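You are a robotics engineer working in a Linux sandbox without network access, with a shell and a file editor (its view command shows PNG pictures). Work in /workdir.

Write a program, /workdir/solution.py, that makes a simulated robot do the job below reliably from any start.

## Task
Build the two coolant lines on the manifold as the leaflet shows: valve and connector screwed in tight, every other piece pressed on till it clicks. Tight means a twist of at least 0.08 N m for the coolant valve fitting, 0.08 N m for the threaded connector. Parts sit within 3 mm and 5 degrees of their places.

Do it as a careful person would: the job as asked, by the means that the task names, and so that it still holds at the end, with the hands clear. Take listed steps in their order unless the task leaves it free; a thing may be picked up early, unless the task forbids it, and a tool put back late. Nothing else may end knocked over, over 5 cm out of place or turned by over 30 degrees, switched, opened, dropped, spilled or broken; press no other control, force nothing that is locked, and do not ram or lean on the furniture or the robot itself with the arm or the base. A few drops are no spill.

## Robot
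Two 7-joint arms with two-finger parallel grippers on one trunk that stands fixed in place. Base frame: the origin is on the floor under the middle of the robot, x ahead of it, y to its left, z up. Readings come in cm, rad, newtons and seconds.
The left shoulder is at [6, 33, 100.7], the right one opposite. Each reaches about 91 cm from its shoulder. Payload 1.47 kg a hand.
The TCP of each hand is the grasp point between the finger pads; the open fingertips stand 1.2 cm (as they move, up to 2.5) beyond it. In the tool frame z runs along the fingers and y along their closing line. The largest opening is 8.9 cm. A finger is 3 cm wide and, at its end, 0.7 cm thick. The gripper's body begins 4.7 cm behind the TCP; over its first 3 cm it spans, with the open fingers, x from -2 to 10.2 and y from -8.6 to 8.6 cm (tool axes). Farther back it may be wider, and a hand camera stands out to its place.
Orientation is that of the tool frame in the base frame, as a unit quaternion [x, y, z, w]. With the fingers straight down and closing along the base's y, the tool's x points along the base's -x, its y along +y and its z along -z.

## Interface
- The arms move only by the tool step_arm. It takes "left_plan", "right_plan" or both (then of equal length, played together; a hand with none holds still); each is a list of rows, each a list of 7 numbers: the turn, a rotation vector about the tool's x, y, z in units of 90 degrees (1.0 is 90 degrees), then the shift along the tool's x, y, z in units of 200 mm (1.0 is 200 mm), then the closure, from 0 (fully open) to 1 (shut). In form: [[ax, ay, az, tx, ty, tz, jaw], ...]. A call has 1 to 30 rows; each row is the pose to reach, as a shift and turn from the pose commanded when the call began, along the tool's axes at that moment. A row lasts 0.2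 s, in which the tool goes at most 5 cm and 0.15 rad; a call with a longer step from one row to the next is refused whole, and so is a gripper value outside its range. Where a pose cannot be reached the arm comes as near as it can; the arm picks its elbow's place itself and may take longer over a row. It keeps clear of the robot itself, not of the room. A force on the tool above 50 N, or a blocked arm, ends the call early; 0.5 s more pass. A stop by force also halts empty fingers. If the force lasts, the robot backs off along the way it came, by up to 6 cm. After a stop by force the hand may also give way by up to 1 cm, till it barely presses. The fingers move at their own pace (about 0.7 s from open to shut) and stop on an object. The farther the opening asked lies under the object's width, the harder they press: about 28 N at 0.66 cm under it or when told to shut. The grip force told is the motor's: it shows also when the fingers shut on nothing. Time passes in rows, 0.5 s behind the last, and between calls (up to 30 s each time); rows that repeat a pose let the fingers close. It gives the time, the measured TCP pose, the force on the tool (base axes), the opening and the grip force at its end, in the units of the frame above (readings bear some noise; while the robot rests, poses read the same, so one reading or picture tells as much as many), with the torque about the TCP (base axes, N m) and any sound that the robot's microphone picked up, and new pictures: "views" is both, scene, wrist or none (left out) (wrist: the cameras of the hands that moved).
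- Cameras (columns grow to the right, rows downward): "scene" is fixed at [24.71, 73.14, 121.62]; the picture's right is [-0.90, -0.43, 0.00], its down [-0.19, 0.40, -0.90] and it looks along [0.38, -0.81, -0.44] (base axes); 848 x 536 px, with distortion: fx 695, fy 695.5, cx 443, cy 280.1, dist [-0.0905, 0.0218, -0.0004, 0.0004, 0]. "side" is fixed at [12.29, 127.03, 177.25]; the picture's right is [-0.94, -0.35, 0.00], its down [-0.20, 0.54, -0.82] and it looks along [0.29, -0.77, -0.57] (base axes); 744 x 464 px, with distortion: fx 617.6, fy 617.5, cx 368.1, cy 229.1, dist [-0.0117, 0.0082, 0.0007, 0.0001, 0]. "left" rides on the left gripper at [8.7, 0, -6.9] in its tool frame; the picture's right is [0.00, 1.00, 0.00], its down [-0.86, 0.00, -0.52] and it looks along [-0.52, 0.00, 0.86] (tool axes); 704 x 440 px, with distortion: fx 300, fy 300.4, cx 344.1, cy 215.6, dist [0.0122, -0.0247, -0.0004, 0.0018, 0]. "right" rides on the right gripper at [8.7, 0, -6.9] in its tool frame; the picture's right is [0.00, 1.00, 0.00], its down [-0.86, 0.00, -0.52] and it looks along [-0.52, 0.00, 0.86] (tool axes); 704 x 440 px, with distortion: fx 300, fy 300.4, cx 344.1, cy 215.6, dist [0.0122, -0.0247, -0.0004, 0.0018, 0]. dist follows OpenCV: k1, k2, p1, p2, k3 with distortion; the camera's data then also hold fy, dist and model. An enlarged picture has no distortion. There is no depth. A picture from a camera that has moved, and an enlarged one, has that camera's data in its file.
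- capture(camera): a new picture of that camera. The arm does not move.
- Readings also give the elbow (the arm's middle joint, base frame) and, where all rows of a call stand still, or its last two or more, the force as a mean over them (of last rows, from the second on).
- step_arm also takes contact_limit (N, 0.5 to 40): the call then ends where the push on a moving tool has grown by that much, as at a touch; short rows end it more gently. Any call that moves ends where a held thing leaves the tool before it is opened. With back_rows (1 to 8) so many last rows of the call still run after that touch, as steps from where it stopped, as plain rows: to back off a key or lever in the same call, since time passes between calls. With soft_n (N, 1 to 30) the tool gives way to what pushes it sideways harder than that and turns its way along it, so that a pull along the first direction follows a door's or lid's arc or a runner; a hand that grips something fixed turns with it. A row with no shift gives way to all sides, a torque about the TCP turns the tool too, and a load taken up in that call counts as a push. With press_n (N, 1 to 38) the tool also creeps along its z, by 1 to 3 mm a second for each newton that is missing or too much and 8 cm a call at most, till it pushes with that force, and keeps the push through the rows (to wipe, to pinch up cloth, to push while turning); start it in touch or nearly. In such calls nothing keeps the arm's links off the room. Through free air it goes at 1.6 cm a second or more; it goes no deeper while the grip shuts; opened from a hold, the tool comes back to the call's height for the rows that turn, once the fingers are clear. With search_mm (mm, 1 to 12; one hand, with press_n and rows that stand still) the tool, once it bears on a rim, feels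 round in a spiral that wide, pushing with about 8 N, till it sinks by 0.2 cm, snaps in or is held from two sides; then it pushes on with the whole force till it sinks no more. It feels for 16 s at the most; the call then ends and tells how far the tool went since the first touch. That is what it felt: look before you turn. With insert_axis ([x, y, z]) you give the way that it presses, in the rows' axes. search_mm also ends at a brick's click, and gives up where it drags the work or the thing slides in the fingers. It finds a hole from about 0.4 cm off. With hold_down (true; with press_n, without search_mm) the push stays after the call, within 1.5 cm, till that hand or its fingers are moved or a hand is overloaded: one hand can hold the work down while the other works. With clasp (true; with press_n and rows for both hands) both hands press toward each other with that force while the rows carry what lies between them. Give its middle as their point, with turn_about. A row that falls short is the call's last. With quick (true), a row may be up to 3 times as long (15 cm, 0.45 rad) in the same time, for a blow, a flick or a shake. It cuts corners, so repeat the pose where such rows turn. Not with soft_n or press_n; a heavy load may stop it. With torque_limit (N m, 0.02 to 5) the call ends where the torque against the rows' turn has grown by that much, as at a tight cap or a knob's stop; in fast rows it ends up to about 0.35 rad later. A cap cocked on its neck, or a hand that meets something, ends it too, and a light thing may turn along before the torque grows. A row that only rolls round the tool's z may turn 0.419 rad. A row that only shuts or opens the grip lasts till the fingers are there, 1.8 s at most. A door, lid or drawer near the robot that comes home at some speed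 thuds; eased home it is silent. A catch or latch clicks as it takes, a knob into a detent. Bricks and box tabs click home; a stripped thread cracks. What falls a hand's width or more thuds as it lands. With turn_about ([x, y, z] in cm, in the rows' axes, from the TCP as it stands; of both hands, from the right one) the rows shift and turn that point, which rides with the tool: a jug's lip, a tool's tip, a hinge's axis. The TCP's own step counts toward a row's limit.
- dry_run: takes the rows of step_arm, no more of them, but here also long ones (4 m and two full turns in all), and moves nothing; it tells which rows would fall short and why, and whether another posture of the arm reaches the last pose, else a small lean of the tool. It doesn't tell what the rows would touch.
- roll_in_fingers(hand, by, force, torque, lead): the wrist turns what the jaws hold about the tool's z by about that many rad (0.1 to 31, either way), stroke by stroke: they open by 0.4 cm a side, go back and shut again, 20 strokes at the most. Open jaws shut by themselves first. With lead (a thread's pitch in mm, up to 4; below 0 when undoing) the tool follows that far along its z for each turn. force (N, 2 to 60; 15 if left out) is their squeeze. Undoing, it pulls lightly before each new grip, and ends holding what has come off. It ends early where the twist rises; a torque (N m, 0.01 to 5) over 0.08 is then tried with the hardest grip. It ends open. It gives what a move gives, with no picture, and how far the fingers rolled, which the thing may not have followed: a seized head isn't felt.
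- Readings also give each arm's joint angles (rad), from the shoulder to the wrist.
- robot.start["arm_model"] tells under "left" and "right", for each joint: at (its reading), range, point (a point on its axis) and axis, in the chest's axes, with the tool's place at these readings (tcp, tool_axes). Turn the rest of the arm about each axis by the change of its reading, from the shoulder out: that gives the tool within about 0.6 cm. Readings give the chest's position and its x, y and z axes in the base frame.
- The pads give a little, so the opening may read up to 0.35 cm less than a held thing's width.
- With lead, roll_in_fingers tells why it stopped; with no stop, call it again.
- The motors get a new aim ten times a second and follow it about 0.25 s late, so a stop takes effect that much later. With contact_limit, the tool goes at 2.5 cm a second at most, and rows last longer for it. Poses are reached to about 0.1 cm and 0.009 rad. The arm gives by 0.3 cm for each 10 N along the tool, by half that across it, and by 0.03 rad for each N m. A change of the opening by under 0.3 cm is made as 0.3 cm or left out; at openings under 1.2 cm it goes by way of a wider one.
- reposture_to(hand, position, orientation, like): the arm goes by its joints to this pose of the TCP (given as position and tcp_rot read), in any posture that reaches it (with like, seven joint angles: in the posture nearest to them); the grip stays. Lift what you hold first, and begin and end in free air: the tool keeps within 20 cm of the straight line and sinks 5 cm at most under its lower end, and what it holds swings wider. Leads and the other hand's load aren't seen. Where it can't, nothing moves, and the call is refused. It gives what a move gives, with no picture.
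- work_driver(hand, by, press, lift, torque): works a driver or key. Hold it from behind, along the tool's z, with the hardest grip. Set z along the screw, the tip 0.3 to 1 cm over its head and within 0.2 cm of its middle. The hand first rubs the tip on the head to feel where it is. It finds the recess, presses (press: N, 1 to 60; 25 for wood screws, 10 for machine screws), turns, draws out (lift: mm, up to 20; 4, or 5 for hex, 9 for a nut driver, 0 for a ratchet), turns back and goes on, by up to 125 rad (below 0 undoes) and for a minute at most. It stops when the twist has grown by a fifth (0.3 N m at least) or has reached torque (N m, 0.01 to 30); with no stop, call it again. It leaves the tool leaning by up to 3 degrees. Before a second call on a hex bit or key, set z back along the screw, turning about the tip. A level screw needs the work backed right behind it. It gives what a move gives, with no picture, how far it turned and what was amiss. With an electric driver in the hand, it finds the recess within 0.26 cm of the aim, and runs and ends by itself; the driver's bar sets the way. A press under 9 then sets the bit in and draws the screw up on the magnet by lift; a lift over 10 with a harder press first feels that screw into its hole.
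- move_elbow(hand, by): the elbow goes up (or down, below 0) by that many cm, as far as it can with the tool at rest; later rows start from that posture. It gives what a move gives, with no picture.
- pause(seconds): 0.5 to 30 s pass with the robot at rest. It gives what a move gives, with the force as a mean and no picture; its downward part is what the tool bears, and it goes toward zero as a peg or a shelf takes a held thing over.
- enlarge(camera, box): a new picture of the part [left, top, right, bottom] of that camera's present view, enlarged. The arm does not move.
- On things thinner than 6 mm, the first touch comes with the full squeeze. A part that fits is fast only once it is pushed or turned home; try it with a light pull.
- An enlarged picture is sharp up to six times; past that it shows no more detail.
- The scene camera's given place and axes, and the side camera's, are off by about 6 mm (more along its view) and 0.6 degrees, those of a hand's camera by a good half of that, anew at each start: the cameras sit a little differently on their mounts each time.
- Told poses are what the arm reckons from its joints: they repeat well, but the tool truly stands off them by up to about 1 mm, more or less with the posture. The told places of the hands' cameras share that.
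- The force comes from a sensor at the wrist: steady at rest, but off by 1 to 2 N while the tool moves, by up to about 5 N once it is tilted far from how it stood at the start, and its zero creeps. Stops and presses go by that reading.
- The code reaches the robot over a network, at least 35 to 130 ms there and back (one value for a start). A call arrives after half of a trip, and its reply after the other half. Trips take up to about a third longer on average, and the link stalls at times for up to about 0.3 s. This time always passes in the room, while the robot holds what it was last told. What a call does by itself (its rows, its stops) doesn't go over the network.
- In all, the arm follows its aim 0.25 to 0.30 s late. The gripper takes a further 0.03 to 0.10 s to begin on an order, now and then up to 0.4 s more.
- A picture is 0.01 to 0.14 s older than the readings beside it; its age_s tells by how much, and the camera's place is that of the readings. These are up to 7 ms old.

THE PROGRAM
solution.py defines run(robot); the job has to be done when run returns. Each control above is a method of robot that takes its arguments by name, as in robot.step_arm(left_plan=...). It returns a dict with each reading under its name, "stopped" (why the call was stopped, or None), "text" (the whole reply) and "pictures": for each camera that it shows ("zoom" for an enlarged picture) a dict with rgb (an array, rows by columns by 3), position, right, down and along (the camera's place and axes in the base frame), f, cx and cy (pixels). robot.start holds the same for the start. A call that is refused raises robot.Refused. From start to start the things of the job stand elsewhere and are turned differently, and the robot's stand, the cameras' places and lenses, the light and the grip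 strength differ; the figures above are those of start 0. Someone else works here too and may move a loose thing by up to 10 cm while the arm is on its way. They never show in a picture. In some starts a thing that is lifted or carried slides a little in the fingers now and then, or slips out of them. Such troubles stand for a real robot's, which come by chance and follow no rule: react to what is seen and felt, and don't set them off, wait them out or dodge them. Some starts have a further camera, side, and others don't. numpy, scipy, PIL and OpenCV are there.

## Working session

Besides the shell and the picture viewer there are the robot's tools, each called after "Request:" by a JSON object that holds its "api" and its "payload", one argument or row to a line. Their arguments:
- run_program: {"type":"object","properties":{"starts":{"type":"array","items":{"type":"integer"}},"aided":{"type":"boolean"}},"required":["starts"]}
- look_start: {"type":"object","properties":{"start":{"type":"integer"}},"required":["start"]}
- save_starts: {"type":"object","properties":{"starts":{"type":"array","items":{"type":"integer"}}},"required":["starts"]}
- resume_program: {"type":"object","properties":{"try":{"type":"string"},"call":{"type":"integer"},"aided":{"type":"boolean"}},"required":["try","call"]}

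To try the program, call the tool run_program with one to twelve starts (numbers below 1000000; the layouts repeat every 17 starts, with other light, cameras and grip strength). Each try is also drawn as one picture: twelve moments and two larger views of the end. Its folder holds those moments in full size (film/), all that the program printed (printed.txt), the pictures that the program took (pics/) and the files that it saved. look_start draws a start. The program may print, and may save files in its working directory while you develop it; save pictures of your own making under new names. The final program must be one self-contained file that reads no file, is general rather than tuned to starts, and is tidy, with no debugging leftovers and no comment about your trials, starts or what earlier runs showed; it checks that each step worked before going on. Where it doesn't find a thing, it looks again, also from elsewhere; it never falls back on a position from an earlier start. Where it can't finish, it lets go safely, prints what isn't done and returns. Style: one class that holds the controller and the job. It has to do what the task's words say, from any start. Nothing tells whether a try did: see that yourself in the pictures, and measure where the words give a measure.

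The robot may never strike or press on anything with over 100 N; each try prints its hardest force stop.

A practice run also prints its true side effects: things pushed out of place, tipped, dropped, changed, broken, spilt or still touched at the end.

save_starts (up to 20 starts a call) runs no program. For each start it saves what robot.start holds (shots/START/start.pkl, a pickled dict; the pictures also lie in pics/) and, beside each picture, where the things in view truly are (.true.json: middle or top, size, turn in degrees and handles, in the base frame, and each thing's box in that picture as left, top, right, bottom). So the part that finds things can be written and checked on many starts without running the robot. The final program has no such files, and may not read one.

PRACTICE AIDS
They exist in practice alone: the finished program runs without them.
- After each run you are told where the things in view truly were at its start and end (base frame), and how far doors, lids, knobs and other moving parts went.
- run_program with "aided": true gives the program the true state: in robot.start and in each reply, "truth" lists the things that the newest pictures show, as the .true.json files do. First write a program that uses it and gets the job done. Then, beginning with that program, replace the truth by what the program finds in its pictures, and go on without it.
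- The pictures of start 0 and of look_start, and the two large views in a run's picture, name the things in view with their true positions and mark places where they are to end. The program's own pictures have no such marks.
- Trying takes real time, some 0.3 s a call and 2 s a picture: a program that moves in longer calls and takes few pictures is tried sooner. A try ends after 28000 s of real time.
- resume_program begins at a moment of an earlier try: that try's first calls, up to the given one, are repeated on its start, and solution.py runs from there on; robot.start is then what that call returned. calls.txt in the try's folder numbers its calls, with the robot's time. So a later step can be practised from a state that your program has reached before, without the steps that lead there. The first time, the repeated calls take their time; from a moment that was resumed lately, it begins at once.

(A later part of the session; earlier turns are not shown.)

```bash
cd /workdir && cat src/a_core.py src/c_parts.py src/f_grasp.py
```

```text
"""Builds the two coolant lines on the manifold.

Lengths are in cm and poses are 4 x 4 matrices. Once the manifold is found, things are placed in the bench frame:
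its origin is on the bench top under the manifold's middle, x points to the inlet (the back), y to the valve's port.
A part's frame has its origin in the middle of its foot, z toward its top and x along its wide side.
"""
from functools import lru_cache
from itertools import product
from types import SimpleNamespace

import cv2
import numpy as np
from scipy.optimize import least_squares
from scipy.spatial import ConvexHull
from scipy.spatial.transform import Rotation

X, Y, Z = np.eye(3)
HANDS = ("left", "right")


class Record(SimpleNamespace):
    """Named values that belong together; a record equals only itself."""
    __eq__, __ne__, __hash__ = object.__eq__, object.__ne__, object.__hash__


# ---------------------------------------------------------------- geometry

def unit(v):
    v = np.asarray(v, float)
    return v / np.maximum(np.linalg.norm(v, axis=-1, keepdims=True), 1e-9)


def length(v):
    return np.linalg.norm(v, axis=-1)


def rot_y(angle):
    c, s, o = np.cos(angle), np.sin(angle), np.zeros_like(angle, float)
    return np.stack([c, o, s, o, o + 1, o, -s, o, c], -1).reshape(np.shape(angle) + (3, 3))


def rot_z(angle):
    c, s, o = np.cos(angle), np.sin(angle), np.zeros_like(angle, float)
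    return np.stack([c, -s, o, s, c, o, o, o, o + 1], -1).reshape(np.shape(angle) + (3, 3))


def rot(vector):
    return Rotation.from_rotvec(vector).as_matrix()


def rot_vector(matrix):
    return Rotation.from_matrix(matrix).as_rotvec()


def pose(turn=np.eye(3), place=(0, 0, 0)):
    turn, place = np.asarray(turn, float), np.asarray(place, float)
    out = np.zeros(np.broadcast_shapes(turn.shape[:-2], place.shape[:-1]) + (4, 4))
    out[..., :3, :3], out[..., :3, 3], out[..., 3, 3] = turn, place, 1
    return out


def shifted(frame, shift):
    return pose(frame[..., :3, :3], frame[..., :3, 3] + shift)


def turned(frame, turn, pivot):
    return pose(turn @ frame[:3, :3], pivot + turn @ (frame[:3, 3] - pivot))


def inverse(frame):
    return np.linalg.inv(frame)


def carry(frame, points):
    """Points given in a frame (or in each of a stack of frames), in the frame's parent."""
    points = np.asarray(points, float)
    origin = frame[..., :3, 3] if points.ndim == 1 else frame[..., None, :3, 3]
    return points @ np.swapaxes(frame[..., :3, :3], -1, -2) + origin


def angle_between(a, b):
    return np.arccos(np.clip((unit(a) * unit(b)).sum(-1), -1, 1))


def box_points(low, high, step):
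    """Points on the faces of a box."""
    ticks = [np.linspace(a, b, int(np.ceil((b - a) / step)) + 1) for a, b in zip(low, high)]
    grid = np.stack(np.meshgrid(*ticks), -1).reshape(-1, 3)
    return grid[(np.isclose(grid, low) | np.isclose(grid, high)).any(1)]


# ---------------------------------------------------------------- the arms and hands

WIDEST = 8.9
PAD_HALF, PAD_LENGTH, PAD_THICK = 1.5, 4.0, 0.7
CAMERA = pose(np.array([[0, 1, 0], [-0.856, 0, -0.517], [-0.517, 0, 0.856]]).T, (8.7, 0, -6.9))
TOOL_DOWN = np.diag([1.0, -1.0, -1.0])
ARM_RADIUS = 6.5
HAND_BALLS = np.array([(0, 0, -10), (5, 0, -8), (0, 0, -2)])
PLATFORM_FRONT, PLATFORM_TOP = 22.0, 75.0


def fingertip(opening):
    """How far the fingertips stand beyond the TCP."""
    return float(np.interp(opening, [0, 3.2, 4.4, 5.5, 7.2, 8.9], [2.45, 2.45, 2.33, 2.15, 1.77, 1.2]))


@lru_cache(maxsize=None)
def hand_points(opening):
    """Points on the fingers and on the rest of the hand, in the tool frame."""
    side, tip = opening / 2, fingertip(opening)
    finger = np.vstack([box_points((-PAD_HALF, side, tip - PAD_LENGTH), (PAD_HALF, side + PAD_THICK, tip), 0.5),
                        box_points((-0.9, side + 0.9, tip - PAD_LENGTH), (0.9, side + 1.25, tip - 0.9), 0.6)])
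    joints = [(side + 0.3, -4.7), (side + 0.3, tip - 4.5), (side + 1.5, tip - 4.4), (side + 4.8, tip - 6.8),
              (side + 4.4, tip - 9)]
    link = np.array([(x, y, z) for a, b in zip(joints, joints[1:]) for y, z in np.linspace(a, b, 4)
                     for x in (-1.2, 0, 1.2)])
    body = np.vstack([link, link * [1, -1, 1], box_points((-2.4, -5.2, -8), (2.4, 5.2, -4.7), 1.7),
                      box_points((-3.7, -5.2, -15), (3.7, 5.2, -9), 2.1), box_points((-5.8, -2, -12), (-3, 2, -8.2), 2),
                      box_points((7.2, -1.6, -10.1), (11, 1.6, -6.3), 1.9), np.linspace((4, 0, -12), (7, 0, -9.5), 3)])
    return np.vstack([finger, finger * [1, -1, 1]]), body


def arm_geometry(start, hand):
    """The arm's links, found by turning the told joints back to zero."""
    model, chest = start["arm_model"][hand], pose(np.array(start["chest axes"]).T, start["chest position"])
    frame, points, axes = chest, [], []
    for reading, point, axis in zip(model["at"], np.array(model["point"]), unit(model["axis"])):
        points.append(carry(frame, point))
        axes.append(frame[:3, :3] @ axis)
        frame = frame @ turned(pose(), rot(-reading * axis), point)
    tool = frame @ pose(np.array(model["tool_axes"]).T, model["tcp"])
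    upper, fore = (points[3] - points[0]) * [1, 0, 1], (points[5] - points[3]) * [1, 0, 1]
    return Record(shoulder=points[0], upper=upper, fore=fore, last=(tool[:3, 3] - points[5]) * [1, 0, 1],
                  sign=np.sign([axis[2 - i % 2] for i, axis in enumerate(axes)]), tool=np.round(tool[:3, :3]),
                  straight=np.arctan2(upper[0], upper[2]) - np.arctan2(fore[0], fore[2]),
                  limits=np.array(model["range"]).T)


def forward(arm, joints):
    """The tool's pose and the centres of balls that cover the arm (the elbow first), for each set of joints."""
    q = np.moveaxis(np.asarray(joints, float) * arm.sign, -1, 0)
    upper = rot_z(q[0]) @ rot_y(q[1]) @ rot_z(q[2])
    fore = upper @ rot_y(q[3])
    last = fore @ rot_z(q[4]) @ rot_y(q[5])
    elbow = arm.shoulder + upper @ arm.upper
    wrist = elbow + fore @ arm.fore
    balls = [elbow] + [elbow + fore @ (arm.fore * [1, 1, share]) for share in (0.2, 0.45, 0.7, 0.85, 1)]
    balls += [wrist + last @ (arm.last * [1, 1, share]) for share in (0, 0.25)]
    return pose(last @ rot_z(q[6]) @ arm.tool, wrist + last @ arm.last), np.stack(balls, -2)


def postures(arm, tool):
    """Joint sets that put the tool at a pose, in closed form for a range of angles of the last joint."""
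    q7 = np.linspace(-2.9, 2.9, 117)
    last = tool[:3, :3] @ arm.tool.T @ rot_z(-q7)
    span = tool[:3, 3] - last @ arm.last - arm.shoulder
    a, b = length(arm.upper), length(arm.fore)
    cosine = (length(span) ** 2 - a * a - b * b) / (2 * a * b)
    q4 = arm.straight + np.arccos(np.clip(cosine, -1, 1))
    folded = arm.upper + rot_y(q4) @ arm.fore
    slant, span = np.arctan2(folded[:, 0], folded[:, 2]), unit(span)
    along = (last[:, :, 1] * span).sum(1)
    across = unit(last[:, :, 1] - along[:, None] * span)
    swivel = -along / np.tan(q4 - slant) / np.sqrt(np.maximum(1 - along ** 2, 1e-9))
    ok = (abs(cosine) < 0.96) & (abs(swivel) < 1)
    q7, last, q4, slant, span, across, swivel = (v[ok] for v in (q7, last, q4, slant, span, across, swivel[:, None]))
    found = []
    for side, flip in product((1, -1), (1, -1)):
        normal = swivel * across + side * np.sqrt(1 - swivel ** 2) * np.cross(span, across)
        upper = np.stack([normal, np.cross(span, normal), span], -1) @ rot_y(-slant)
        wrist = np.swapaxes(upper @ rot_y(q4), 1, 2) @ last
        found.append(np.stack([np.arctan2(flip * upper[:, 1, 2], flip * upper[:, 0, 2]),
                               flip * np.arccos(np.clip(upper[:, 2, 2], -1, 1)),
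                               np.arctan2(flip * upper[:, 2, 1], -flip * upper[:, 2, 0]), q4,
                               np.arctan2(-wrist[:, 0, 1], wrist[:, 1, 1]),
                               np.arctan2(-wrist[:, 2, 0], wrist[:, 2, 2]), q7], -1))
    joints = np.concatenate(found) * arm.sign
    return joints[((joints > arm.limits[0] + 0.14) & (joints < arm.limits[1] - 0.14)).all(1) & (abs(joints[:, 2]) < 0.7)]


def strain(arm, joints):
    """How awkward postures are: twisted, near a joint's end, stretched out or with too many axes in line."""
    room = np.minimum(joints - arm.limits[0], arm.limits[1] - joints)
    bend = joints[..., 3] * arm.sign[3] - arm.straight
    return (5 * (np.maximum(0, 0.6 - room) ** 2).sum(-1) + 8 * np.maximum(0, 0.75 - bend) ** 2
            + joints ** 2 @ [0, 0, 0.5, 0, 0.3, 0, 0.04] + 1.5 * np.exp(-(joints[..., 1] ** 2 + joints[..., 5] ** 2) / 0.25))


def steer(arm, joints, tools, rounds=8):
    """Joint sets near the given ones that come as near to the tool poses as they can."""
    joints = np.array(joints, float)
    for _ in range(rounds):
        now = forward(arm, joints[:, None] + np.vstack([np.zeros(7), 1e-4 * np.eye(7)]))[0]
        turn = tools[:, None, :3, :3] @ np.swapaxes(now[..., :3, :3], -1, -2)
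        miss = np.concatenate([(tools[:, None, :3, 3] - now[..., :3, 3]) / 15,
                               rot_vector(turn.reshape(-1, 3, 3)).reshape(-1, 8, 3)], -1)
        slope = (miss[:, :1] - miss[:, 1:]) / 1e-4
        step = (slope @ np.linalg.solve(np.swapaxes(slope, 1, 2) @ slope + 0.004 * np.eye(6), miss[:, 0, :, None]))[..., 0]
        joints += step * 0.25 / np.maximum(0.25, abs(step).max(1, keepdims=True))
        joints = np.clip(joints, arm.limits[0] + 0.1, arm.limits[1] - 0.1)
        joints[:, 3] = arm.sign[3] * np.maximum(joints[:, 3] * arm.sign[3], arm.straight + 0.25)
    return joints


def homing(arm, joints, goal, places, shares):
    """The postures on a way toward a goal posture, with the TCP at these places as these shares of it are done.

    An arm that is led by its tool moves its joints as little as it can, so it ends with its elbow elsewhere. Each
    turn of the tool is chosen from the posture that the arm then has, so that the wrist bends the goal's way.
    """
    way = [joints]
    for place, before, share in zip(places[1:], shares, shares[1:]):
        wish = way[-1] + (goal - way[-1]) * (share - before) / max(1 - before, 1e-6)
        wish[:4] = steer(arm, wish[None], pose(forward(arm, wish)[0][:3, :3], place)[None], 2)[0, :4]
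        turn = rot_vector(forward(arm, goal)[0][:3, :3] @ forward(arm, wish)[0][:3, :3].T)
        tool = pose(rot(turn * np.clip(3 * share - 2, 0, 1) ** 2) @ forward(arm, wish)[0][:3, :3], place)
        way.append(steer(arm, way[-1][None], tool[None], 3)[0])
    way.append(steer(arm, way[-1][None], forward(arm, goal)[0][None])[0])
    return np.array(way)


def apart(a, b):
    """The distance and the angle between poses."""
    cosine = ((a[..., :3, :3] * b[..., :3, :3]).sum((-1, -2)) - 1) / 2
    return length((a - b)[..., :3, 3]), np.arccos(np.clip(cosine, -1, 1))


def in_strides(arm, way):
    """A way of postures taken anew, so that the tool goes in even strides of at most 2.5 cm and 0.11 rad."""
    way = np.vstack([np.linspace(a, b, 4, endpoint=False) for a, b in zip(way, way[1:])] + [way[-1]])
    tools = forward(arm, way)[0]
    distance, angle = apart(tools[:-1], tools[1:])
    effort = np.cumsum([0, *np.max([distance / 2.5, angle / 0.11, abs(np.diff(way, axis=0)).max(1) / 0.15], 0) + 1e-6])
    at = np.linspace(0, effort[-1], int(effort[-1]) + 2)
    return np.stack([np.interp(at, effort, column) for column in way.T], -1)


# ---------------------------------------------------------------- the parts

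def lathe(profile, sides=28, at=0.0):
    angles = np.arange(sides) * 2 * np.pi / sides
    return np.array([(at + r * np.cos(a), r * np.sin(a), z) for z, r in profile for a in angles])


def ball(top, at=0.0):
    return lathe([(top - 0.6 + 0.75 * np.sin(a), 0.75 * np.cos(a)) for a in np.linspace(-0.927, 0.927, 9)], 20, at)


def tube(begin, end):
    knob = lathe([(0.56 * np.sin(a), 0.56 * np.cos(a)) for a in np.linspace(-1.2, 1.2, 5)], 12)[:, [0, 2, 1]]
    return np.vstack([knob + (begin[0], 0, begin[1]), knob + (end[0], 0, end[1])])


def hose(beads):
    return [piece + 1.7 * i * Z for i in range(beads) for piece in (lathe([(0, 1), (0.82, 1), (1.58, 0.46)]), ball(2.6))]


def skin_of(piece):
    """Points a finger's margin apart all over a convex piece."""
    corners = piece[ConvexHull(piece).simplices]
    shares = np.array([(i, j, 12 - i - j) for i in range(13) for j in range(13 - i)]) / 12
    points = (shares @ corners).reshape(-1, 3)
    return points[np.unique(np.round(points / 0.14), axis=0, return_index=True)[1]]


def make_shape(name, colour, pieces, waist, lie=90, wide=False, extra=(), nips=()):
    """A part as convex pieces.

    The waist lists the heights at which it is widest, where pads hold it for fitting. Nips are lesser places to
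    take it by, as a point and a width along x. Lie is how far it is tipped when it lies on its side.
    """
    points = np.vstack(pieces)
    ends, height = np.cumsum([len(piece) for piece in pieces]), points[:, 2].max()
    return Record(name=name, colour=colour, points=points, pieces=list(zip([0, *ends], ends)), height=height,
                  middle=height / 2 * Z, radius=length(points - height / 2 * Z).max(), waist=np.outer(waist, Z),
                  wide=wide, lie=np.radians(lie), nips=nips, skin=np.vstack([skin_of(piece) for piece in [*pieces, *extra]]))


THREAD = [lathe([(0, 0.61), (0.9, 0.61)]), lathe([(0.9, 1.1), (2.1, 1.1)], 6)]
HANDLE = box_points((-0.35, -2.1, 2.25), (0.35, -1.45, 3.9), 0.35)
MOUTH = [lathe([(3.08, 0.3), (3.6, 0.26)], 12, at) for at in (-1.42, 1.42)]
FORK = [piece for s in (1, -1)
        for piece in (tube((0, 1.54), (1.88 * s, 2.28)), tube((2 * s, 2.47), (2 * s, 3.3)), ball(4.5, 2 * s))]
BEAD_WAISTS = (1.7 * np.arange(4)[:, None] + [0.1, 0.4, 0.7]).ravel()
VALVE = make_shape("valve", "orange", THREAD + [lathe([(2.1, 0.92), (2.38, 1.1), (3.67, 1.1), (4.24, 0.59)]), ball(5.4)],
                   (2.5, 2.8, 3.1, 3.4, 3.65), extra=[HANDLE], nips=[((0, 0, 1.5), 2.2)])
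CONNECTOR = make_shape("connector", "orange", THREAD + [lathe([(2.1, 0.59), (2.6, 0.59)]), ball(3.6)],
                       (1.0, 1.25, 1.5, 1.75, 2.0), nips=[((0, 0, 3.0), 1.5)])
SHORT_HOSE = make_shape("short hose", "blue", hose(2), BEAD_WAISTS[:6], nips=[((0, 0, 3.7), 1.5)])
LONG_HOSE = make_shape("long hose", "blue", hose(4), BEAD_WAISTS)
BRANCH = make_shape("branch", "orange", [lathe([(0, 1), (0.9, 1), (1.5, 0.62)])] + FORK, (3.9,), 95, True,
                    nips=[((0, 0, 0.45), 2.0), ((2, 0, 3.9), 1.5), ((-2, 0, 3.9), 1.5)])
ROUND_NOZZLE = make_shape("round nozzle", "orange", [lathe([(0, 1), (0.8, 1), (3.2, 0.36)])], (0.1, 0.3, 0.5, 0.7), 106)
FLAT_NOZZLE = make_shape("flat nozzle", "orange",
                         [lathe([(0, 1.02), (0.86, 0.99)]), np.vstack([lathe([(0.86, 0.93)]), *MOUTH])],
                         (3.1, 3.3, 3.5), 105, True, nips=[((0, 0, 0.4), 2.05)])

SOCKET_DEPTH, THREAD_DEPTH, LEAD_IN, SEATED = 0.9, 0.9, 0.5, 0.15
THREAD_TURNS, THREAD_PITCH_MM = 3, 1.4


def leaflet_steps():
    """The parts in the leaflet's order, each with its finished pose and the step whose part carries it."""
    steps = []
    for shape, under, offset in ((VALVE, None, PORTS[0]), (CONNECTOR, None, PORTS[1]), (SHORT_HOSE, 1, 0 * Y),
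                                 (BRANCH, 2, 0 * Y), (ROUND_NOZZLE, 3, -2 * Y), (ROUND_NOZZLE, 3, 2 * Y),
                                 (LONG_HOSE, 0, 0 * Y), (FLAT_NOZZLE, 6, 0 * Y)):
        below = None if under is None else steps[under]
        foot = offset + (below.frame[:3, 3] + (below.shape.height - SOCKET_DEPTH) * Z if below else -THREAD_DEPTH * Z)
        steps.append(Record(shape=shape, frame=pose(rot_z(-np.pi / 2), foot), below=below, part=None, done=False))
    return steps


def lying(shape, heading):
    """The turn of a part that lies on its side with its top toward a heading."""
    return rot_z(heading + np.pi / 2) @ rot(shape.lie * X)


# ---------------------------------------------------------------- ways to hold a part

PLAY, TIP_GAP = 0.35, 0.15
TILTS = np.radians([0, 10, -10, 20, -20, 30, -30, 42, -42, 55, -55])


@lru_cache(maxsize=None)
def finger_sweep(width):
    """Points on the outside of the room that the fingers need to close on this width, in the tool frame."""
    inner, tip = width / 2, fingertip(width)
    outer = inner + PLAY + PAD_THICK
    pad = box_points((-PAD_HALF, inner, tip - PAD_LENGTH), (PAD_HALF, outer, tip), 0.55)
    pad = pad[(abs(pad[:, 0]) == PAD_HALF) | (pad[:, 2] == tip) | (pad[:, 1] == outer) & (pad[:, 2] > tip - 1.2)]
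    backing = box_points((-0.9, outer + 0.55, tip - PAD_LENGTH), (0.9, outer + 0.55, tip - 0.9), 0.65)
    return np.vstack([pad, backing, pad * [1, -1, 1], backing * [1, -1, 1]])


def pad_depth(points, tip):
    """How far points in the tool frame lie inside the edge of the pads."""
    return np.minimum(PAD_HALF - abs(points[..., 0]), PAD_LENGTH / 2 - abs(points[..., 2] - tip + PAD_LENGTH / 2))


def closing_lines(part, for_fitting):
    """Lines along which the fingers may close on a part, each with the width and where the two pads may touch."""
    shape, turn = part.shape, part.frame[:3, :3]
    level = np.arctan2(-turn[2, 0], turn[2, 1])
    around = [X] if shape.wide else rot_z(level + np.radians(np.arange(0, 180, 15))) @ X
    lines = []
    for line in around:
        low, high = (shape.skin @ line).min(), (shape.skin @ line).max()
        spots = facing = shape.waist + line * (low + high) / 2
        if shape is VALVE and high - low > 2.45:
            facing = HANDLE[abs(HANDLE @ line) > abs(HANDLE @ line).max() - 0.02]
        lines.append(Record(line=line, width=high - low, spots=spots, facing=facing, whole=True))
    if not for_fitting:
        for line, (point, width) in product(around, shape.nips):
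            spots = np.array([point], float)
            lines.append(Record(line=line, width=width, spots=spots, facing=spots, whole=False))
        if shape is not BRANCH:
            spots = lathe([(shape.height / 2, 0.25)], 8)
            lines.append(Record(line=Z, width=shape.height, spots=spots, facing=spots, whole=True))
    return [entry for entry in lines if abs(turn[2] @ entry.line) < 0.55]


def pinches_along(part, entry, terrain):
    """Tool poses that close along one line with the fingers as deep as the terrain lets them go, and their merit."""
    line, spots = part.frame[:3, :3] @ entry.line, carry(part.frame, entry.spots)
    down = unit(line * line[2] - Z)
    level = np.cross(line, down)
    width = round(entry.width, 1)
    tip, sweep = fingertip(width), finger_sweep(width)
    turns = np.concatenate([np.stack([level, line, down], -1) @ rot_y(TILTS) @ rot_z(flip) for flip in (0.0, np.pi)])
    reach = np.ptp(spots @ level) / 2 + 1.3
    slides = np.linspace(-reach, reach, 2 * int(reach / 0.3) + 1)[:, None, None] * level
    tools = pose(turns, spots.mean(0) + slides - (tip - 1.3) * turns[:, :, 2]).reshape(-1, 4, 4)
    points = carry(tools, sweep)
    for _ in range(1 if abs(line[2]) < 0.02 else 3):
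        rise = np.clip(TIP_GAP - headroom(terrain.fingers[1], points), 0, 3)[:, None] * down / down[2]
        tools, points = shifted(tools, rise), points + rise[:, None]
    depths, facing = (pad_depth(carry(inverse(tools) @ part.frame, touch), tip) for touch in (entry.spots, entry.facing))
    depths = np.minimum(depths, facing.max(1, keepdims=True))
    keep = (depths.max(1) > (0.08 if part.shape is FLAT_NOZZLE else 0.28)) & (headroom(terrain.fingers[1], points) > 0.1)
    tools, points, depths = tools[keep], points[keep], depths[keep]
    keep = headroom(terrain.hand, carry(tools, hand_points(round(width + 1, 1))[1])) > 0.6
    own = carry(inverse(tools) @ part.frame, part.shape.skin[::7])
    keep &= own[..., 2].min(1) > -4
    if not entry.whole:
        beside = abs(own[..., 1]) - width / 2
        keep &= ~((abs(own[..., 0]) < PAD_HALF + 0.15) & (own[..., 2] < tip + 0.1) & (beside > 0.08) & (beside < 1.8)).any(1)
    tools, points, depths = tools[keep], points[keep], depths[keep]
    spare = sum(extra * (headroom(terrain.fingers[i], points) > 0.05) for i, extra in ((2, 0.2), (3, 0.3)))
    heights = np.where(depths > 0.12, entry.spots[:, 2], np.nan)
    span = np.nan_to_num(np.fmax.reduce(heights, 1) - np.fmin.reduce(heights, 1))
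    merit = 2.5 * np.minimum(depths.max(1), 0.7) + 0.4 * np.minimum(span, 1.8) + 1.4 * spare - 1.2 * abs(line[2])
    return [Record(tool=tool, width=entry.width, opening=min(WIDEST, entry.width + 2 * PLAY + room), down=down,
                   depth=depth, merit=value + 0.4 * (tool[:3, 2] @ down - 1))
            for tool, room, depth, value in zip(tools, spare, depths.max(1), merit)]


def pinches(part, terrain, for_fitting):
    return [pinch for entry in closing_lines(part, for_fitting) for pinch in pinches_along(part, entry, terrain)]


def upright_tools(step, held, width, terrain):
    """Tool poses that put a held part (its pose in the tool frame) on its place, each with its room to spare."""
    turns = np.radians([0, 180] if step.shape.wide else np.arange(0, 360, 15))
    foot = step.frame if step.below else shifted(step.frame, (THREAD_DEPTH - LEAD_IN) * Z)
    tools = foot @ pose(rot_z(turns)) @ inverse(held)
    tools = tools[tools[:, 0, 2] > -0.1]
    fingers = carry(tools, finger_sweep(round(width, 1)))
    body = headroom(terrain.hand, carry(tools, hand_points(round(width + 1, 1))[1]))
    clear = (headroom(terrain.fingers[0], fingers) > 0.3) & (body > 0.6) & (fingers[..., 2].min(1) > foot[2, 3] - 0.4)
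    spare = np.minimum(body, 2) / 4 + 0.5 * np.clip(headroom(terrain.fingers[0], fingers), 0, 0.8)
    return list(zip(tools[clear], spare[clear]))


def free_spots(heights, shape):
    """Level places on the bench or a board with room all round for a part and the fingers, the roomiest first."""
    spots = []
    for level in (0.0, BOARD_TOP):
        room = cv2.distanceTransform((abs(heights - level) < 0.1).astype(np.uint8), cv2.DIST_L2, 5) * CELL
        merit = (np.minimum(room - shape.radius, 3) + 0.4 * np.minimum(length(FLOOR * [1, 0.8, 0]), 14)
                 - 0.3 * np.maximum(0, abs(BACK - 2) - 6) - 0.2 * np.maximum(0, BESIDE - 20))
        merit[room < max(0.75 * shape.radius, 2.3)] = -np.inf
        for _ in range(6):
            cell = np.unravel_index(merit.argmax(), merit.shape)
            if np.isfinite(merit[cell]):
                spots.append((merit[cell], FLOOR[cell] + level * Z))
            merit[length(FLOOR - FLOOR[cell]) < 4] = -np.inf
    return [spot for _, spot in sorted(spots, key=lambda entry: -entry[0])]


def laid_down(shape, spot, heading, held):
    """The pose of a held part lying at a spot, rolled so that the tool points down as far as it can."""
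    turns = lying(shape, heading) @ rot_z(np.radians([0, 180] if shape.wide else np.arange(0, 360, 5)))
    turn = turns[(turns @ held[:3, :3].T)[:, 2, 2].argmin()]
    middle = spot - ((shape.skin - shape.middle) @ turn[2]).min() * Z
    return pose(turn, middle - turn @ shape.middle)
```

```bash
cd /workdir && cat src/d_fit.py src/e_map.py
```

```text
# ---------------------------------------------------------------- fitting parts to their outlines

def paint(view, colour):
    """Where a view shows orange or blue plastic, and points along that area's outline."""
    if colour not in view.paints:
        r, g, b = np.moveaxis(view.soft, -1, 0)
        if colour == "orange":
            strength, pure = r - 1.15 * g, (g < 0.63 * r) & (b < 0.55 * r) & (g - b < 0.45 * (r - b)) & (r > 25)
        else:
            strength, pure = b - 1.15 * r, (r < 0.62 * b) & (g - r < 0.54 * (b - r)) & (b > 20)
        near = disc(3)
        level = cv2.GaussianBlur(cv2.dilate(strength, near) + cv2.erode(strength, near), (0, 0), 1.5) / 2
        pure = cv2.morphologyEx(pure.astype(np.uint8), cv2.MORPH_OPEN, disc(1))
        mask = (cv2.erode(pure, disc(2)) > 0) | (cv2.dilate(pure, disc(2)) > 0) & (strength > level)
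        mask = cv2.GaussianBlur(mask.astype(np.float32), (0, 0), 1.0)
        loops = cv2.findContours((mask > 0.5).astype(np.uint8), cv2.RETR_LIST, cv2.CHAIN_APPROX_NONE)[0]
        loops = [loop[:, 0] for loop in loops if len(loop) > 30] + [np.zeros((0, 2), int)]
        stride = max(1, int(view.focal / 250))
        steps = np.concatenate([length(np.roll(loop, -stride, 0) - loop)[::stride] for loop in loops])
        x, y = np.concatenate([loop[::stride] for loop in loops]).T
        slope = np.stack(np.gradient(mask)[::-1], -1)[y, x]
        normals = -unit(slope)
        pixels = np.stack([x, y], -1) + normals * ((mask[y, x] - 0.5) / np.maximum(length(slope), 0.2))[:, None]
        whole = cv2.erode(view.open.astype(np.uint8), disc(3), borderValue=0)[y, x] > 0
        view.paints[colour] = Record(mask=mask, pixels=pixels[whole], normals=normals[whole], steps=steps[whole])
    return view.paints[colour]


def hulls(shape, flat):
    """For each convex piece of a shape, the indices of the projected points on its outline."""
    flat = flat.astype(np.float32)
    return [cv2.convexHull(flat[low:high], returnPoints=False)[:, 0] + low for low, high in shape.pieces]


def silhouette(shape, flat, size):
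    image = np.zeros(size, np.uint8)
    for hull in hulls(shape, flat):
        cv2.fillConvexPoly(image, np.round(flat[hull] * 16).astype(np.int32), 1, shift=4)
    return image


def gaps(shape, frame, view, pixels):
    """How far pixels lie outside a posed shape's outline, in cm; with the outline's points and normals there."""
    points = carry(frame, shape.points)
    flat = project(view, points)
    loops = hulls(shape, flat)
    first, second = np.concatenate(loops), np.concatenate([np.append(loop[1:], loop[0]) for loop in loops])
    sizes = [len(loop) for loop in loops]
    edges = flat[second] - flat[first]
    normals = unit(edges[:, ::-1] * [1, -1])
    beyond = pixels @ normals.T - (flat[first] * normals).sum(1)
    piece = np.maximum.reduceat(beyond, np.cumsum([0] + sizes[:-1]), axis=1).argmin(1)
    edge = np.where(np.repeat(np.arange(len(sizes)), sizes) == piece[:, None], beyond, -np.inf).argmax(1)
    share = np.clip(((pixels - flat[first[edge]]) * edges[edge]).sum(1) / ((edges[edge] ** 2).sum(1) + 1e-9), 0, 1)
    spots = points[first[edge]] + share[:, None] * (points[second[edge]] - points[first[edge]])
    scale = carry(view.to_camera, spots)[:, 2] / view.focal
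    return Record(gap=beyond[np.arange(len(edge)), edge] * scale, spots=spots, normals=normals[edge], scale=scale)


def evidence(shape, frame, views, others=(), reach=1.0):
    """The outline points of each view that lie near a posed shape and that other parts do not account for."""
    found = []
    middle = carry(frame, shape.middle)
    for view in views:
        seen, depth = paint(view, shape.colour), carry(view.to_camera, middle)[2]
        near = np.flatnonzero(length(seen.pixels - project(view, middle)) * depth < 1.3 * (shape.radius + reach) * view.focal)
        if len(near):
            near = near[gaps(shape, frame, view, seen.pixels[near]).gap < reach]
        for other in others:
            if len(near) and length(other.frame[:3, 3] - middle) < 14:
                near = near[gaps(other.shape, other.frame, view, seen.pixels[near]).gap > 0.1]
        if len(near) > 10:
            thin = len(near) // 160 + 1
            near = near[::thin]
            found.append(Record(view=view, pixels=seen.pixels[near], normals=seen.normals[near],
                                steps=seen.steps[near] * thin))
    return found


def fit(shape, frame, found, spreads=(0.5, 0.4, 0.3, 0.2, 0.15, 0.1, 0.07, 0.07), hold=None):
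    """Moves a shape onto outline points. Hold gives rows that a step from the first pose should keep at zero."""
    moved = np.zeros(6)
    for spread in spreads:
        middle = carry(frame, shape.middle)
        left, right = np.diag([0.05] * 3 + [0.15] * 3), np.zeros(6)
        if hold is not None:
            left, right = left + hold.T @ hold, -hold.T @ hold @ moved
        for seen in found:
            view, at = seen.view, gaps(shape, frame, seen.view, seen.pixels)
            tilt = (at.normals * (seen.pixels - view.centre)).sum(1, keepdims=True) / view.focal
            push = np.hstack([at.normals, -tilt]) @ view.to_camera[:3, :3]
            rows = np.hstack([push, np.cross(at.spots - middle, push)])
            weight = (seen.steps * at.scale * np.maximum(0, (at.normals * seen.normals).sum(1)) ** 2
                      / (1 + (at.gap / spread) ** 2) ** 2 * 0.1 / (0.05 + at.scale))
            left, right = left + rows.T @ (rows * weight[:, None]), right + rows.T @ (weight * at.gap)
        step = np.linalg.solve(left, right)
        step /= max(1, length(step[:3]) / 0.7, length(step[3:]) / 0.3)
        frame, moved = shifted(turned(frame, rot(step[3:]), middle), step[:3]), moved + step
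    return frame


def agreement(shape, frame, found):
    """The share of a posed shape's outline that the views confirm, less the outline that they show inside it.

    Each view may be off by a little.
    """
    shares = []
    for seen in found:
        view, at = seen.view, gaps(shape, frame, seen.view, seen.pixels)
        flat = project(view, carry(frame, shape.points))
        zoom = 60 / np.ptp(flat, axis=0).max()
        image = silhouette(shape, (flat - flat.min(0)) * zoom + 2, (65, 65))
        loop = max(cv2.findContours(image, cv2.RETR_EXTERNAL, cv2.CHAIN_APPROX_NONE)[0], key=len)[:, 0]
        visible = cv2.remap(view.open.astype(np.float32), *((loop - 2) / zoom + flat.min(0)).T[:, None].astype(np.float32), 0).mean()
        slack, facing = 0.045 + 0.35 * at.scale, (at.normals * seen.normals).sum(1) > 0.6
        for _ in range(3):
            weighted = at.normals.T * seen.steps * at.scale * facing / (1 + (at.gap / 0.2) ** 2) ** 2
            at.gap -= at.normals @ np.linalg.solve(weighted @ at.normals + 1.5 * np.eye(2), weighted @ at.gap)
        along = np.exp(-(at.gap / slack) ** 2 / 2) * facing
        inside = np.clip(-at.gap / slack / 2 - 1, 0, 1)
        if visible > 0.6:
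            shares.append(seen.steps @ (along - 0.4 * inside) * zoom / cv2.arcLength(loop, True) / visible)
    return float(np.mean(sorted(shares)[-3:])) if shares else 0.0


def coverage(shape, frame, view):
    """The share of a posed shape's area, as far as the fingers leave it in view, that has the shape's colour."""
    area = (silhouette(shape, project(view, carry(frame, shape.points)), view.open.shape) > 0) & view.open
    return paint(view, shape.colour).mask[area].mean() if area.sum() > 50 else 1.0


def turn_to_handle(frame, views):
    """A valve's frame, rolled about its axis to where the views show the black handle."""
    rolls = np.radians(np.arange(0, 360, 3))
    frames = frame @ pose(rot_z(rolls))
    points, middle = carry(frames, HANDLE), carry(frame, HANDLE.mean(0) * Z)
    score = 5 * np.minimum(0, points[..., 2].min(1) + 0.15)
    for view in views:
        light, orange = view.soft.mean(-1), paint(view, "orange").mask
        around = carry(frame, lathe([(height, 2.9) for height in (1.5, 3.3, 5.1)]))[None]
        plain = (sample(view, orange, around) < 0.1) & (sample(view, view.open, around) > 0.9)
        if plain.sum() > 30:
            level = min(0.85 * np.median(sample(view, light, around)[plain]), 70)
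            dark = np.clip((1 - light / level) / 0.15, -1, 1) * (1 - orange)
            dark[is_bench(view.soft) | is_teal(view.soft)] = -1
            in_front = ((points - middle) @ unit(view.eye - middle) > 0.3).astype(float)
            seen = sample(view, dark * view.open, points) - in_front * sample(view, orange * view.open, points)
            score = score + seen.mean(1) * min(1, view.focal / length(view.eye - middle) / 30)
    near = np.cos(rolls - rolls[score.argmax()]) > 0.8
    weight = near * np.maximum(0, score - score.max() + 0.1 * (score.max() - np.median(score)) + 1e-6)
    return frame @ pose(rot_z(np.angle(weight @ np.exp(1j * rolls))))


def refine(part, views, others, reach=0.5, hold=None):
    """Fits a part anew to the views, and tells how well they agree with it."""
    for spreads in ((reach, reach / 2, 0.2, 0.15), (0.15, 0.1, 0.07, 0.07, 0.05)):
        found = evidence(part.shape, part.frame, views, others, max(0.4, spreads[0]))
        part.frame = fit(part.shape, part.frame, found, spreads, hold)
        if part.shape is VALVE:
            part.frame = turn_to_handle(part.frame, views)
    return agreement(part.shape, part.frame, found)


def unexplained(view, colour, parts):
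    mask = paint(view, colour).mask.copy()
    for part in parts:
        flat = project(view, carry(part.frame, part.shape.points))
        if abs(flat).max() < 5000:
            mask[cv2.dilate(silhouette(part.shape, flat, mask.shape), disc(2)) > 0] = 0
    return mask


def guesses(shapes, view, mask, middle, radius):
    """Likely poses of shapes within one patch of colour, from sliding their outlines over it."""
    step = 0.15
    sight = unit(middle - view.eye)
    across = unit(np.cross(sight, view.to_camera[0, :3]))
    axes = np.array([across, np.cross(sight, across)])
    ticks = step * np.arange(-int((radius + 2) / step), int((radius + 2) / step) + 1)
    plane = middle + np.stack(np.meshgrid(ticks, ticks), -1) @ axes
    patch, out = sample(view, mask, plane), []
    for shape in shapes:
        half, ranked = int(shape.radius / step) + 5, []
        turns = [lying(shape, heading) for heading in np.radians(np.arange(0, 360, 10))]
        turns += [rot_z(heading) @ flip for flip in (np.eye(3), TOOL_DOWN)
                  for heading in np.radians(np.arange(0, 180, 20 if shape.wide else 180))]
        for turn in turns:
            image = silhouette(shape, (shape.points - shape.middle) @ turn.T @ axes.T / step + half, (2 * half + 1,) * 2)
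            inner, outer = image - 0.7 * cv2.erode(image, disc(2)), cv2.dilate(image, disc(2)) - image
            match = cv2.filter2D(patch, -1, inner / inner.sum() - outer / outer.sum(), borderType=cv2.BORDER_CONSTANT)
            _, score, _, (column, row) = cv2.minMaxLoc(match)
            ranked.append((score, turn, plane[row, column]))
        kept = []
        for score, turn, place in sorted(ranked, key=lambda entry: -entry[0]):
            if score > 0.33 and len(kept) < 3 and all(angle_between(turn[:, 2], old[:, 2]) > 0.6 for old in kept):
                kept.append(turn)
                height = middle[2] + abs(turn[2, 2]) * max(0, shape.height / 2 - 1.3)
                out.append(Record(shape=shape, frame=pose(turn, on_level(view, project(view, place), height) - turn @ shape.middle)))
    return out


def find_parts(views, area, wanted, known):
    """Finds the wanted shapes among the orange and blue patches on an area of the bench."""
    wanted, found = list(wanted), []
    level = FLOOR + 1.3 * Z
    visible = [flattened(view, view.open, 1.3) for view in views]
    for colour, _ in product(("orange", "blue"), range(3)):
        shapes = list({shape.name: shape for shape in wanted if shape.colour == colour}.values())
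        masks = [unexplained(view, colour, known + found) for view in views] if shapes else []
        painted = sum(flattened(view, mask, 1.3) * seen for view, mask, seen in zip(views, masks, visible))
        patches = cv2.morphologyEx((area & (painted > 0.3 * sum(visible) + 0.2)).astype(np.uint8), cv2.MORPH_OPEN, disc(2))
        count, labels = cv2.connectedComponents(cv2.dilate(patches, disc(2)))
        options = []
        for cells in (labels == label for label in range(1, count)):
            middle = level[cells].mean(0)
            steep = [seen[cells].mean() ** 2 * unit(view.eye - middle)[2] for view, seen in zip(views, visible)]
            best = int(np.argmax(steep))
            options += guesses(shapes, views[best], masks[best], middle, length(level[cells] - middle).max())
        for option in options:
            seen = evidence(option.shape, option.frame, views, known + found)
            option.frame = fit(option.shape, option.frame, seen)
            option.score = agreement(option.shape, option.frame, seen)
        while options:
            options = [option for option in options if option.score > 0.42 and option.shape.name in [s.name for s in wanted]
                       and -0.7 < carry(option.frame, option.shape.points)[:, 2].min() < BLOCK_TOP + 0.6]
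            if options:
                best = options.pop(int(np.argmax([(o.score - 0.35) * o.shape.radius ** 0.5 for o in options])))
                best.score = refine(best, views, known + found, 0.3)
                wanted.pop([shape.name for shape in wanted].index(best.shape.name))
                found.append(best)
            for option in options:
                if length(option.frame[:3, 3] - best.frame[:3, 3]) < 12:
                    option.score = agreement(option.shape, option.frame, evidence(option.shape, option.frame, views, known + found))
    return found


# ---------------------------------------------------------------- the height map of the bench

CELL = 0.2
CORNER = np.array([-30.0, -56.0])
FLOOR = np.stack(np.meshgrid(np.arange(-30, 40, CELL), np.arange(-56, 56, CELL), [0.0], indexing="ij"), -1)[:, :, 0]
BACK, BESIDE = FLOOR[..., 0], abs(FLOOR[..., 1])
FINGER_MARGINS = (0.0, 0.2, 0.4, 0.7)
LEAFLET_SLOPE = 2.7
BOARD_TOP, TALLEST, VOID = 1.0, 10.5, -50.0
MANIFOLD_BOXES = (((-BASE_HALF[0], -BASE_HALF[1], 0), (*BASE_HALF, BASE_TOP)),
                  ((-BLOCK_HALF[0], -BLOCK_HALF[1], 0), (*BLOCK_HALF, BLOCK_TOP)),
                  ((0, -0.9, 0), (INLET_REACH, 0.9, BLOCK_TOP)))


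def disc(radius):
    ticks = np.arange(-int(radius + 0.01), int(radius + 0.01) + 1)
    return (np.hypot(*np.meshgrid(ticks, ticks)) <= radius + 0.3).astype(np.uint8)


def spread(heights, radius):
    return cv2.dilate(heights.astype(np.float32), disc(radius / CELL))


def cells_of(points):
    cells = np.clip(((points[..., :2] - CORNER) / CELL + 0.5).astype(int), 0, np.array(BACK.shape) - 1)
    return cells[..., 0], cells[..., 1]


def headroom(heights, points):
    """The least height of each set of points over a map."""
    return (points[..., 2] - heights[cells_of(points)]).min(-1)


def flattened(view, image, level):
    """An image as it falls on a level plane, in the cells of the map."""
    cells = np.array([[0, CELL, CORNER[0]], [CELL, 0, CORNER[1]], [0, 0, level], [0, 0, 1]])
    lens = np.array([[view.focal, 0, view.centre[0]], [0, view.focal, view.centre[1]], [0, 0, 1]])
    return cv2.warpPerspective(image.astype(np.float32), lens @ view.to_camera[:3] @ cells, BACK.shape[::-1],
                               flags=cv2.INTER_LINEAR | cv2.WARP_INVERSE_MAP)


def share_of(views, masks, level):
    """For each cell, the share of the views that see it in which it falls on their mask."""
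    return (sum(flattened(view, mask & view.open, level) for view, mask in zip(views, masks))
            / (sum(flattened(view, view.open, level) for view in views) + 0.05))


def patches_of(mask):
    count, labels = cv2.connectedComponents(mask.astype(np.uint8))
    return [labels == label for label in range(1, count)]


def opened(mask, radius):
    return cv2.morphologyEx(mask.astype(np.uint8), cv2.MORPH_OPEN, disc(radius / CELL)) > 0


def bench_ends(views, bench):
    """How far the bench is seen to reach to the right and to the left."""
    along = np.arange(-90.0, 90.0)
    strip = carry(bench, np.stack(np.meshgrid(np.arange(-9.0, 20.0), along, [0.0]), -1)[:, :, 0])
    seen = np.max([sample(view, is_bench(view.soft) & view.open, strip) for view in views], 0)
    along = along[(seen > 0.9).sum(1) >= 3]
    return np.array([along.min(), along.max()])


def unmapped_bench():
    """What is assumed of a bench not yet looked at: low things all over it, and a leaflet at the back."""
    return np.where(BACK < -16, VOID, np.maximum(np.where(BESIDE < 26, 6, TALLEST), (BACK - 14) * LEAFLET_SLOPE))


def find_boards(views, area):
    """The cells that flat dark boards cover."""
    dark = share_of(views, [is_grey(view.soft, 30, 95) for view in views], BOARD_TOP) > 0.7
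    boards = np.zeros(BACK.shape, np.uint8)
    for patch in patches_of(opened(dark & area, 0.6)):
        box = cv2.minAreaRect(np.argwhere(patch)[:, ::-1].astype(np.float32))
        if patch.sum() * CELL ** 2 > 60 and patch.sum() > 0.6 * np.prod(box[1]):
            corners = cv2.boxPoints((box[0], np.add(box[1], 1), box[2]))
            cv2.fillConvexPoly(boards, np.round(corners * 16).astype(np.int32), 1, shift=4)
    return boards > 0


def covered(view, parts):
    """The pixels that parts cover in a view."""
    image = np.zeros(view.open.shape, np.uint8)
    for part in parts:
        points = carry(part.frame, part.shape.points)
        if carry(view.to_camera, points)[:, 2].min() > 3:
            image |= silhouette(part.shape, project(view, points), image.shape)
            if part.shape is VALVE:
                handle = project(view, carry(part.frame, HANDLE))
                cv2.fillConvexPoly(image, cv2.convexHull(handle.astype(np.int32)), 1)
    return image


def carve(views, base, boards, parts):
    """For each cell, the level above which the views see past it to the bench, a board or the manifold."""
    floors = []
    for view in views:
        pixels = np.stack(np.indices(view.open.shape)[::-1], -1)
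        on_board = spread(boards, 0.4)[cells_of(on_level(view, pixels, BOARD_TOP))] > 0
        light = np.minimum(view.soft.mean(-1), 255)
        even = abs(light / (cv2.medianBlur(light.astype(np.uint8), 31) + 1.0) - 1) < 0.15
        floor = (even & (is_bench(view.soft) | on_board & is_grey(view.soft, 35, 95))).astype(np.uint8)
        floor = cv2.morphologyEx(cv2.morphologyEx(floor, cv2.MORPH_OPEN, disc(2)), cv2.MORPH_CLOSE, disc(2))
        for low, high in MANIFOLD_BOXES:
            corners = box_points(np.subtract(low, 0.25), np.add(high, 0.25), 20)
            if carry(view.to_camera, corners)[:, 2].min() > 3:
                cv2.fillConvexPoly(floor, cv2.convexHull(project(view, corners).astype(np.int32)), 1)
        floors.append(floor & view.open)
    plastic = [cv2.dilate(covered(view, parts), disc(6)) for view in views]
    heights, below = base.copy(), 0.0
    for level in [*np.arange(0.25, 3.1, 0.25), *np.arange(3.5, TALLEST + 0.1, 0.7)]:
        past = np.max([flattened(view, floor, below) for view, floor in zip(views, floors)], 0) > 0.5
        borne = below <= heights + 0.8 * (heights > 0)
        heights[borne & ~past & (share_of(views, plastic, below) < 0.45) & (level > base)] = level
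        below = level
    things = np.where(heights > base + 0.3, heights, 0).astype(np.float32)
    return np.maximum(base, cv2.morphologyEx(things, cv2.MORPH_OPEN, disc(1)))


def cut_to_labels(views, heights, area):
    """Lowers the boxes in a map to the level at which the views agree on their white labels."""
    white = [is_grey(cv2.dilate(view.soft, disc(2)), 115, 500) for view in views]
    levels = np.arange(2.5, 8, 0.5)
    shares = np.array([share_of(views, white, level) for level in levels])
    for patch in patches_of(opened(area & (heights > 3), 2.5)):
        best = np.argmax((shares[:, patch] ** 4).sum(1) / (shares[:, patch].sum(1) + 1))
        box = spread(opened(patch & (shares[best] > 0.8), 1.0), 5.0) > 0
        heights = np.where(box, np.minimum(heights, levels[best] + 0.4), heights)
    return heights


def free_depth(views):
    """Where the bench's front edge lies and, all along the bench, where the things at its back begin."""
    bare = opened(np.max([flattened(view, is_bench(view.soft) & view.open, 0) for view in views], 0) > 0.5, 0.6)
    front = BACK[np.argmax((bare & (BESIDE < 30)).sum(1) * CELL > 20), 0]
    reach = np.where(bare & (BACK < 20), BACK, 12).max(0, keepdims=True).astype(np.float32)
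    return front, cv2.erode(cv2.morphologyEx(reach, cv2.MORPH_CLOSE, np.ones((1, 45))), np.ones((1, 15)))


def map_ground(views, front, back, parts):
    """The heights of the bare bench, boards and manifold, and of all that stands there besides the parts."""
    area = (BACK > front) & (BACK < back)
    boards = find_boards(views, area)
    base = boards * BOARD_TOP
    for low, high in MANIFOLD_BOXES:
        base[((FLOOR[..., :2] > np.subtract(low[:2], 0.05)) & (FLOOR[..., :2] < np.add(high[:2], 0.05))).all(-1)] = high[2]
    heights = cut_to_labels(views, carve(views, base, boards, parts), area)
    heights = np.where(BACK > back - 0.3, np.maximum(base, 1 + (BACK - back) * LEAFLET_SLOPE), heights)
    heights = np.where(BACK < front + 0.7, np.where(BACK < front - 0.5, VOID, base), heights)
    return heights.astype(np.float32)


def with_parts(ground, parts):
    heights = ground.astype(np.float32)
    for part in parts:
        points = carry(part.frame, part.shape.skin)
        np.maximum.at(heights, cells_of(points), points[:, 2])
    return heights


def make_terrain(heights):
    """A height map, widened by the margins that fingers, hand and arm keep."""
    coarse = cv2.dilate(spread(heights, 0.5)[2::5, 2::5], disc(ARM_RADIUS / CELL / 5))
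    return Record(fingers=[spread(heights, margin) for margin in FINGER_MARGINS], hand=spread(heights, 1.2),
                  passing=spread(heights, 2.2), arm=coarse.repeat(5, 0).repeat(5, 1))
```

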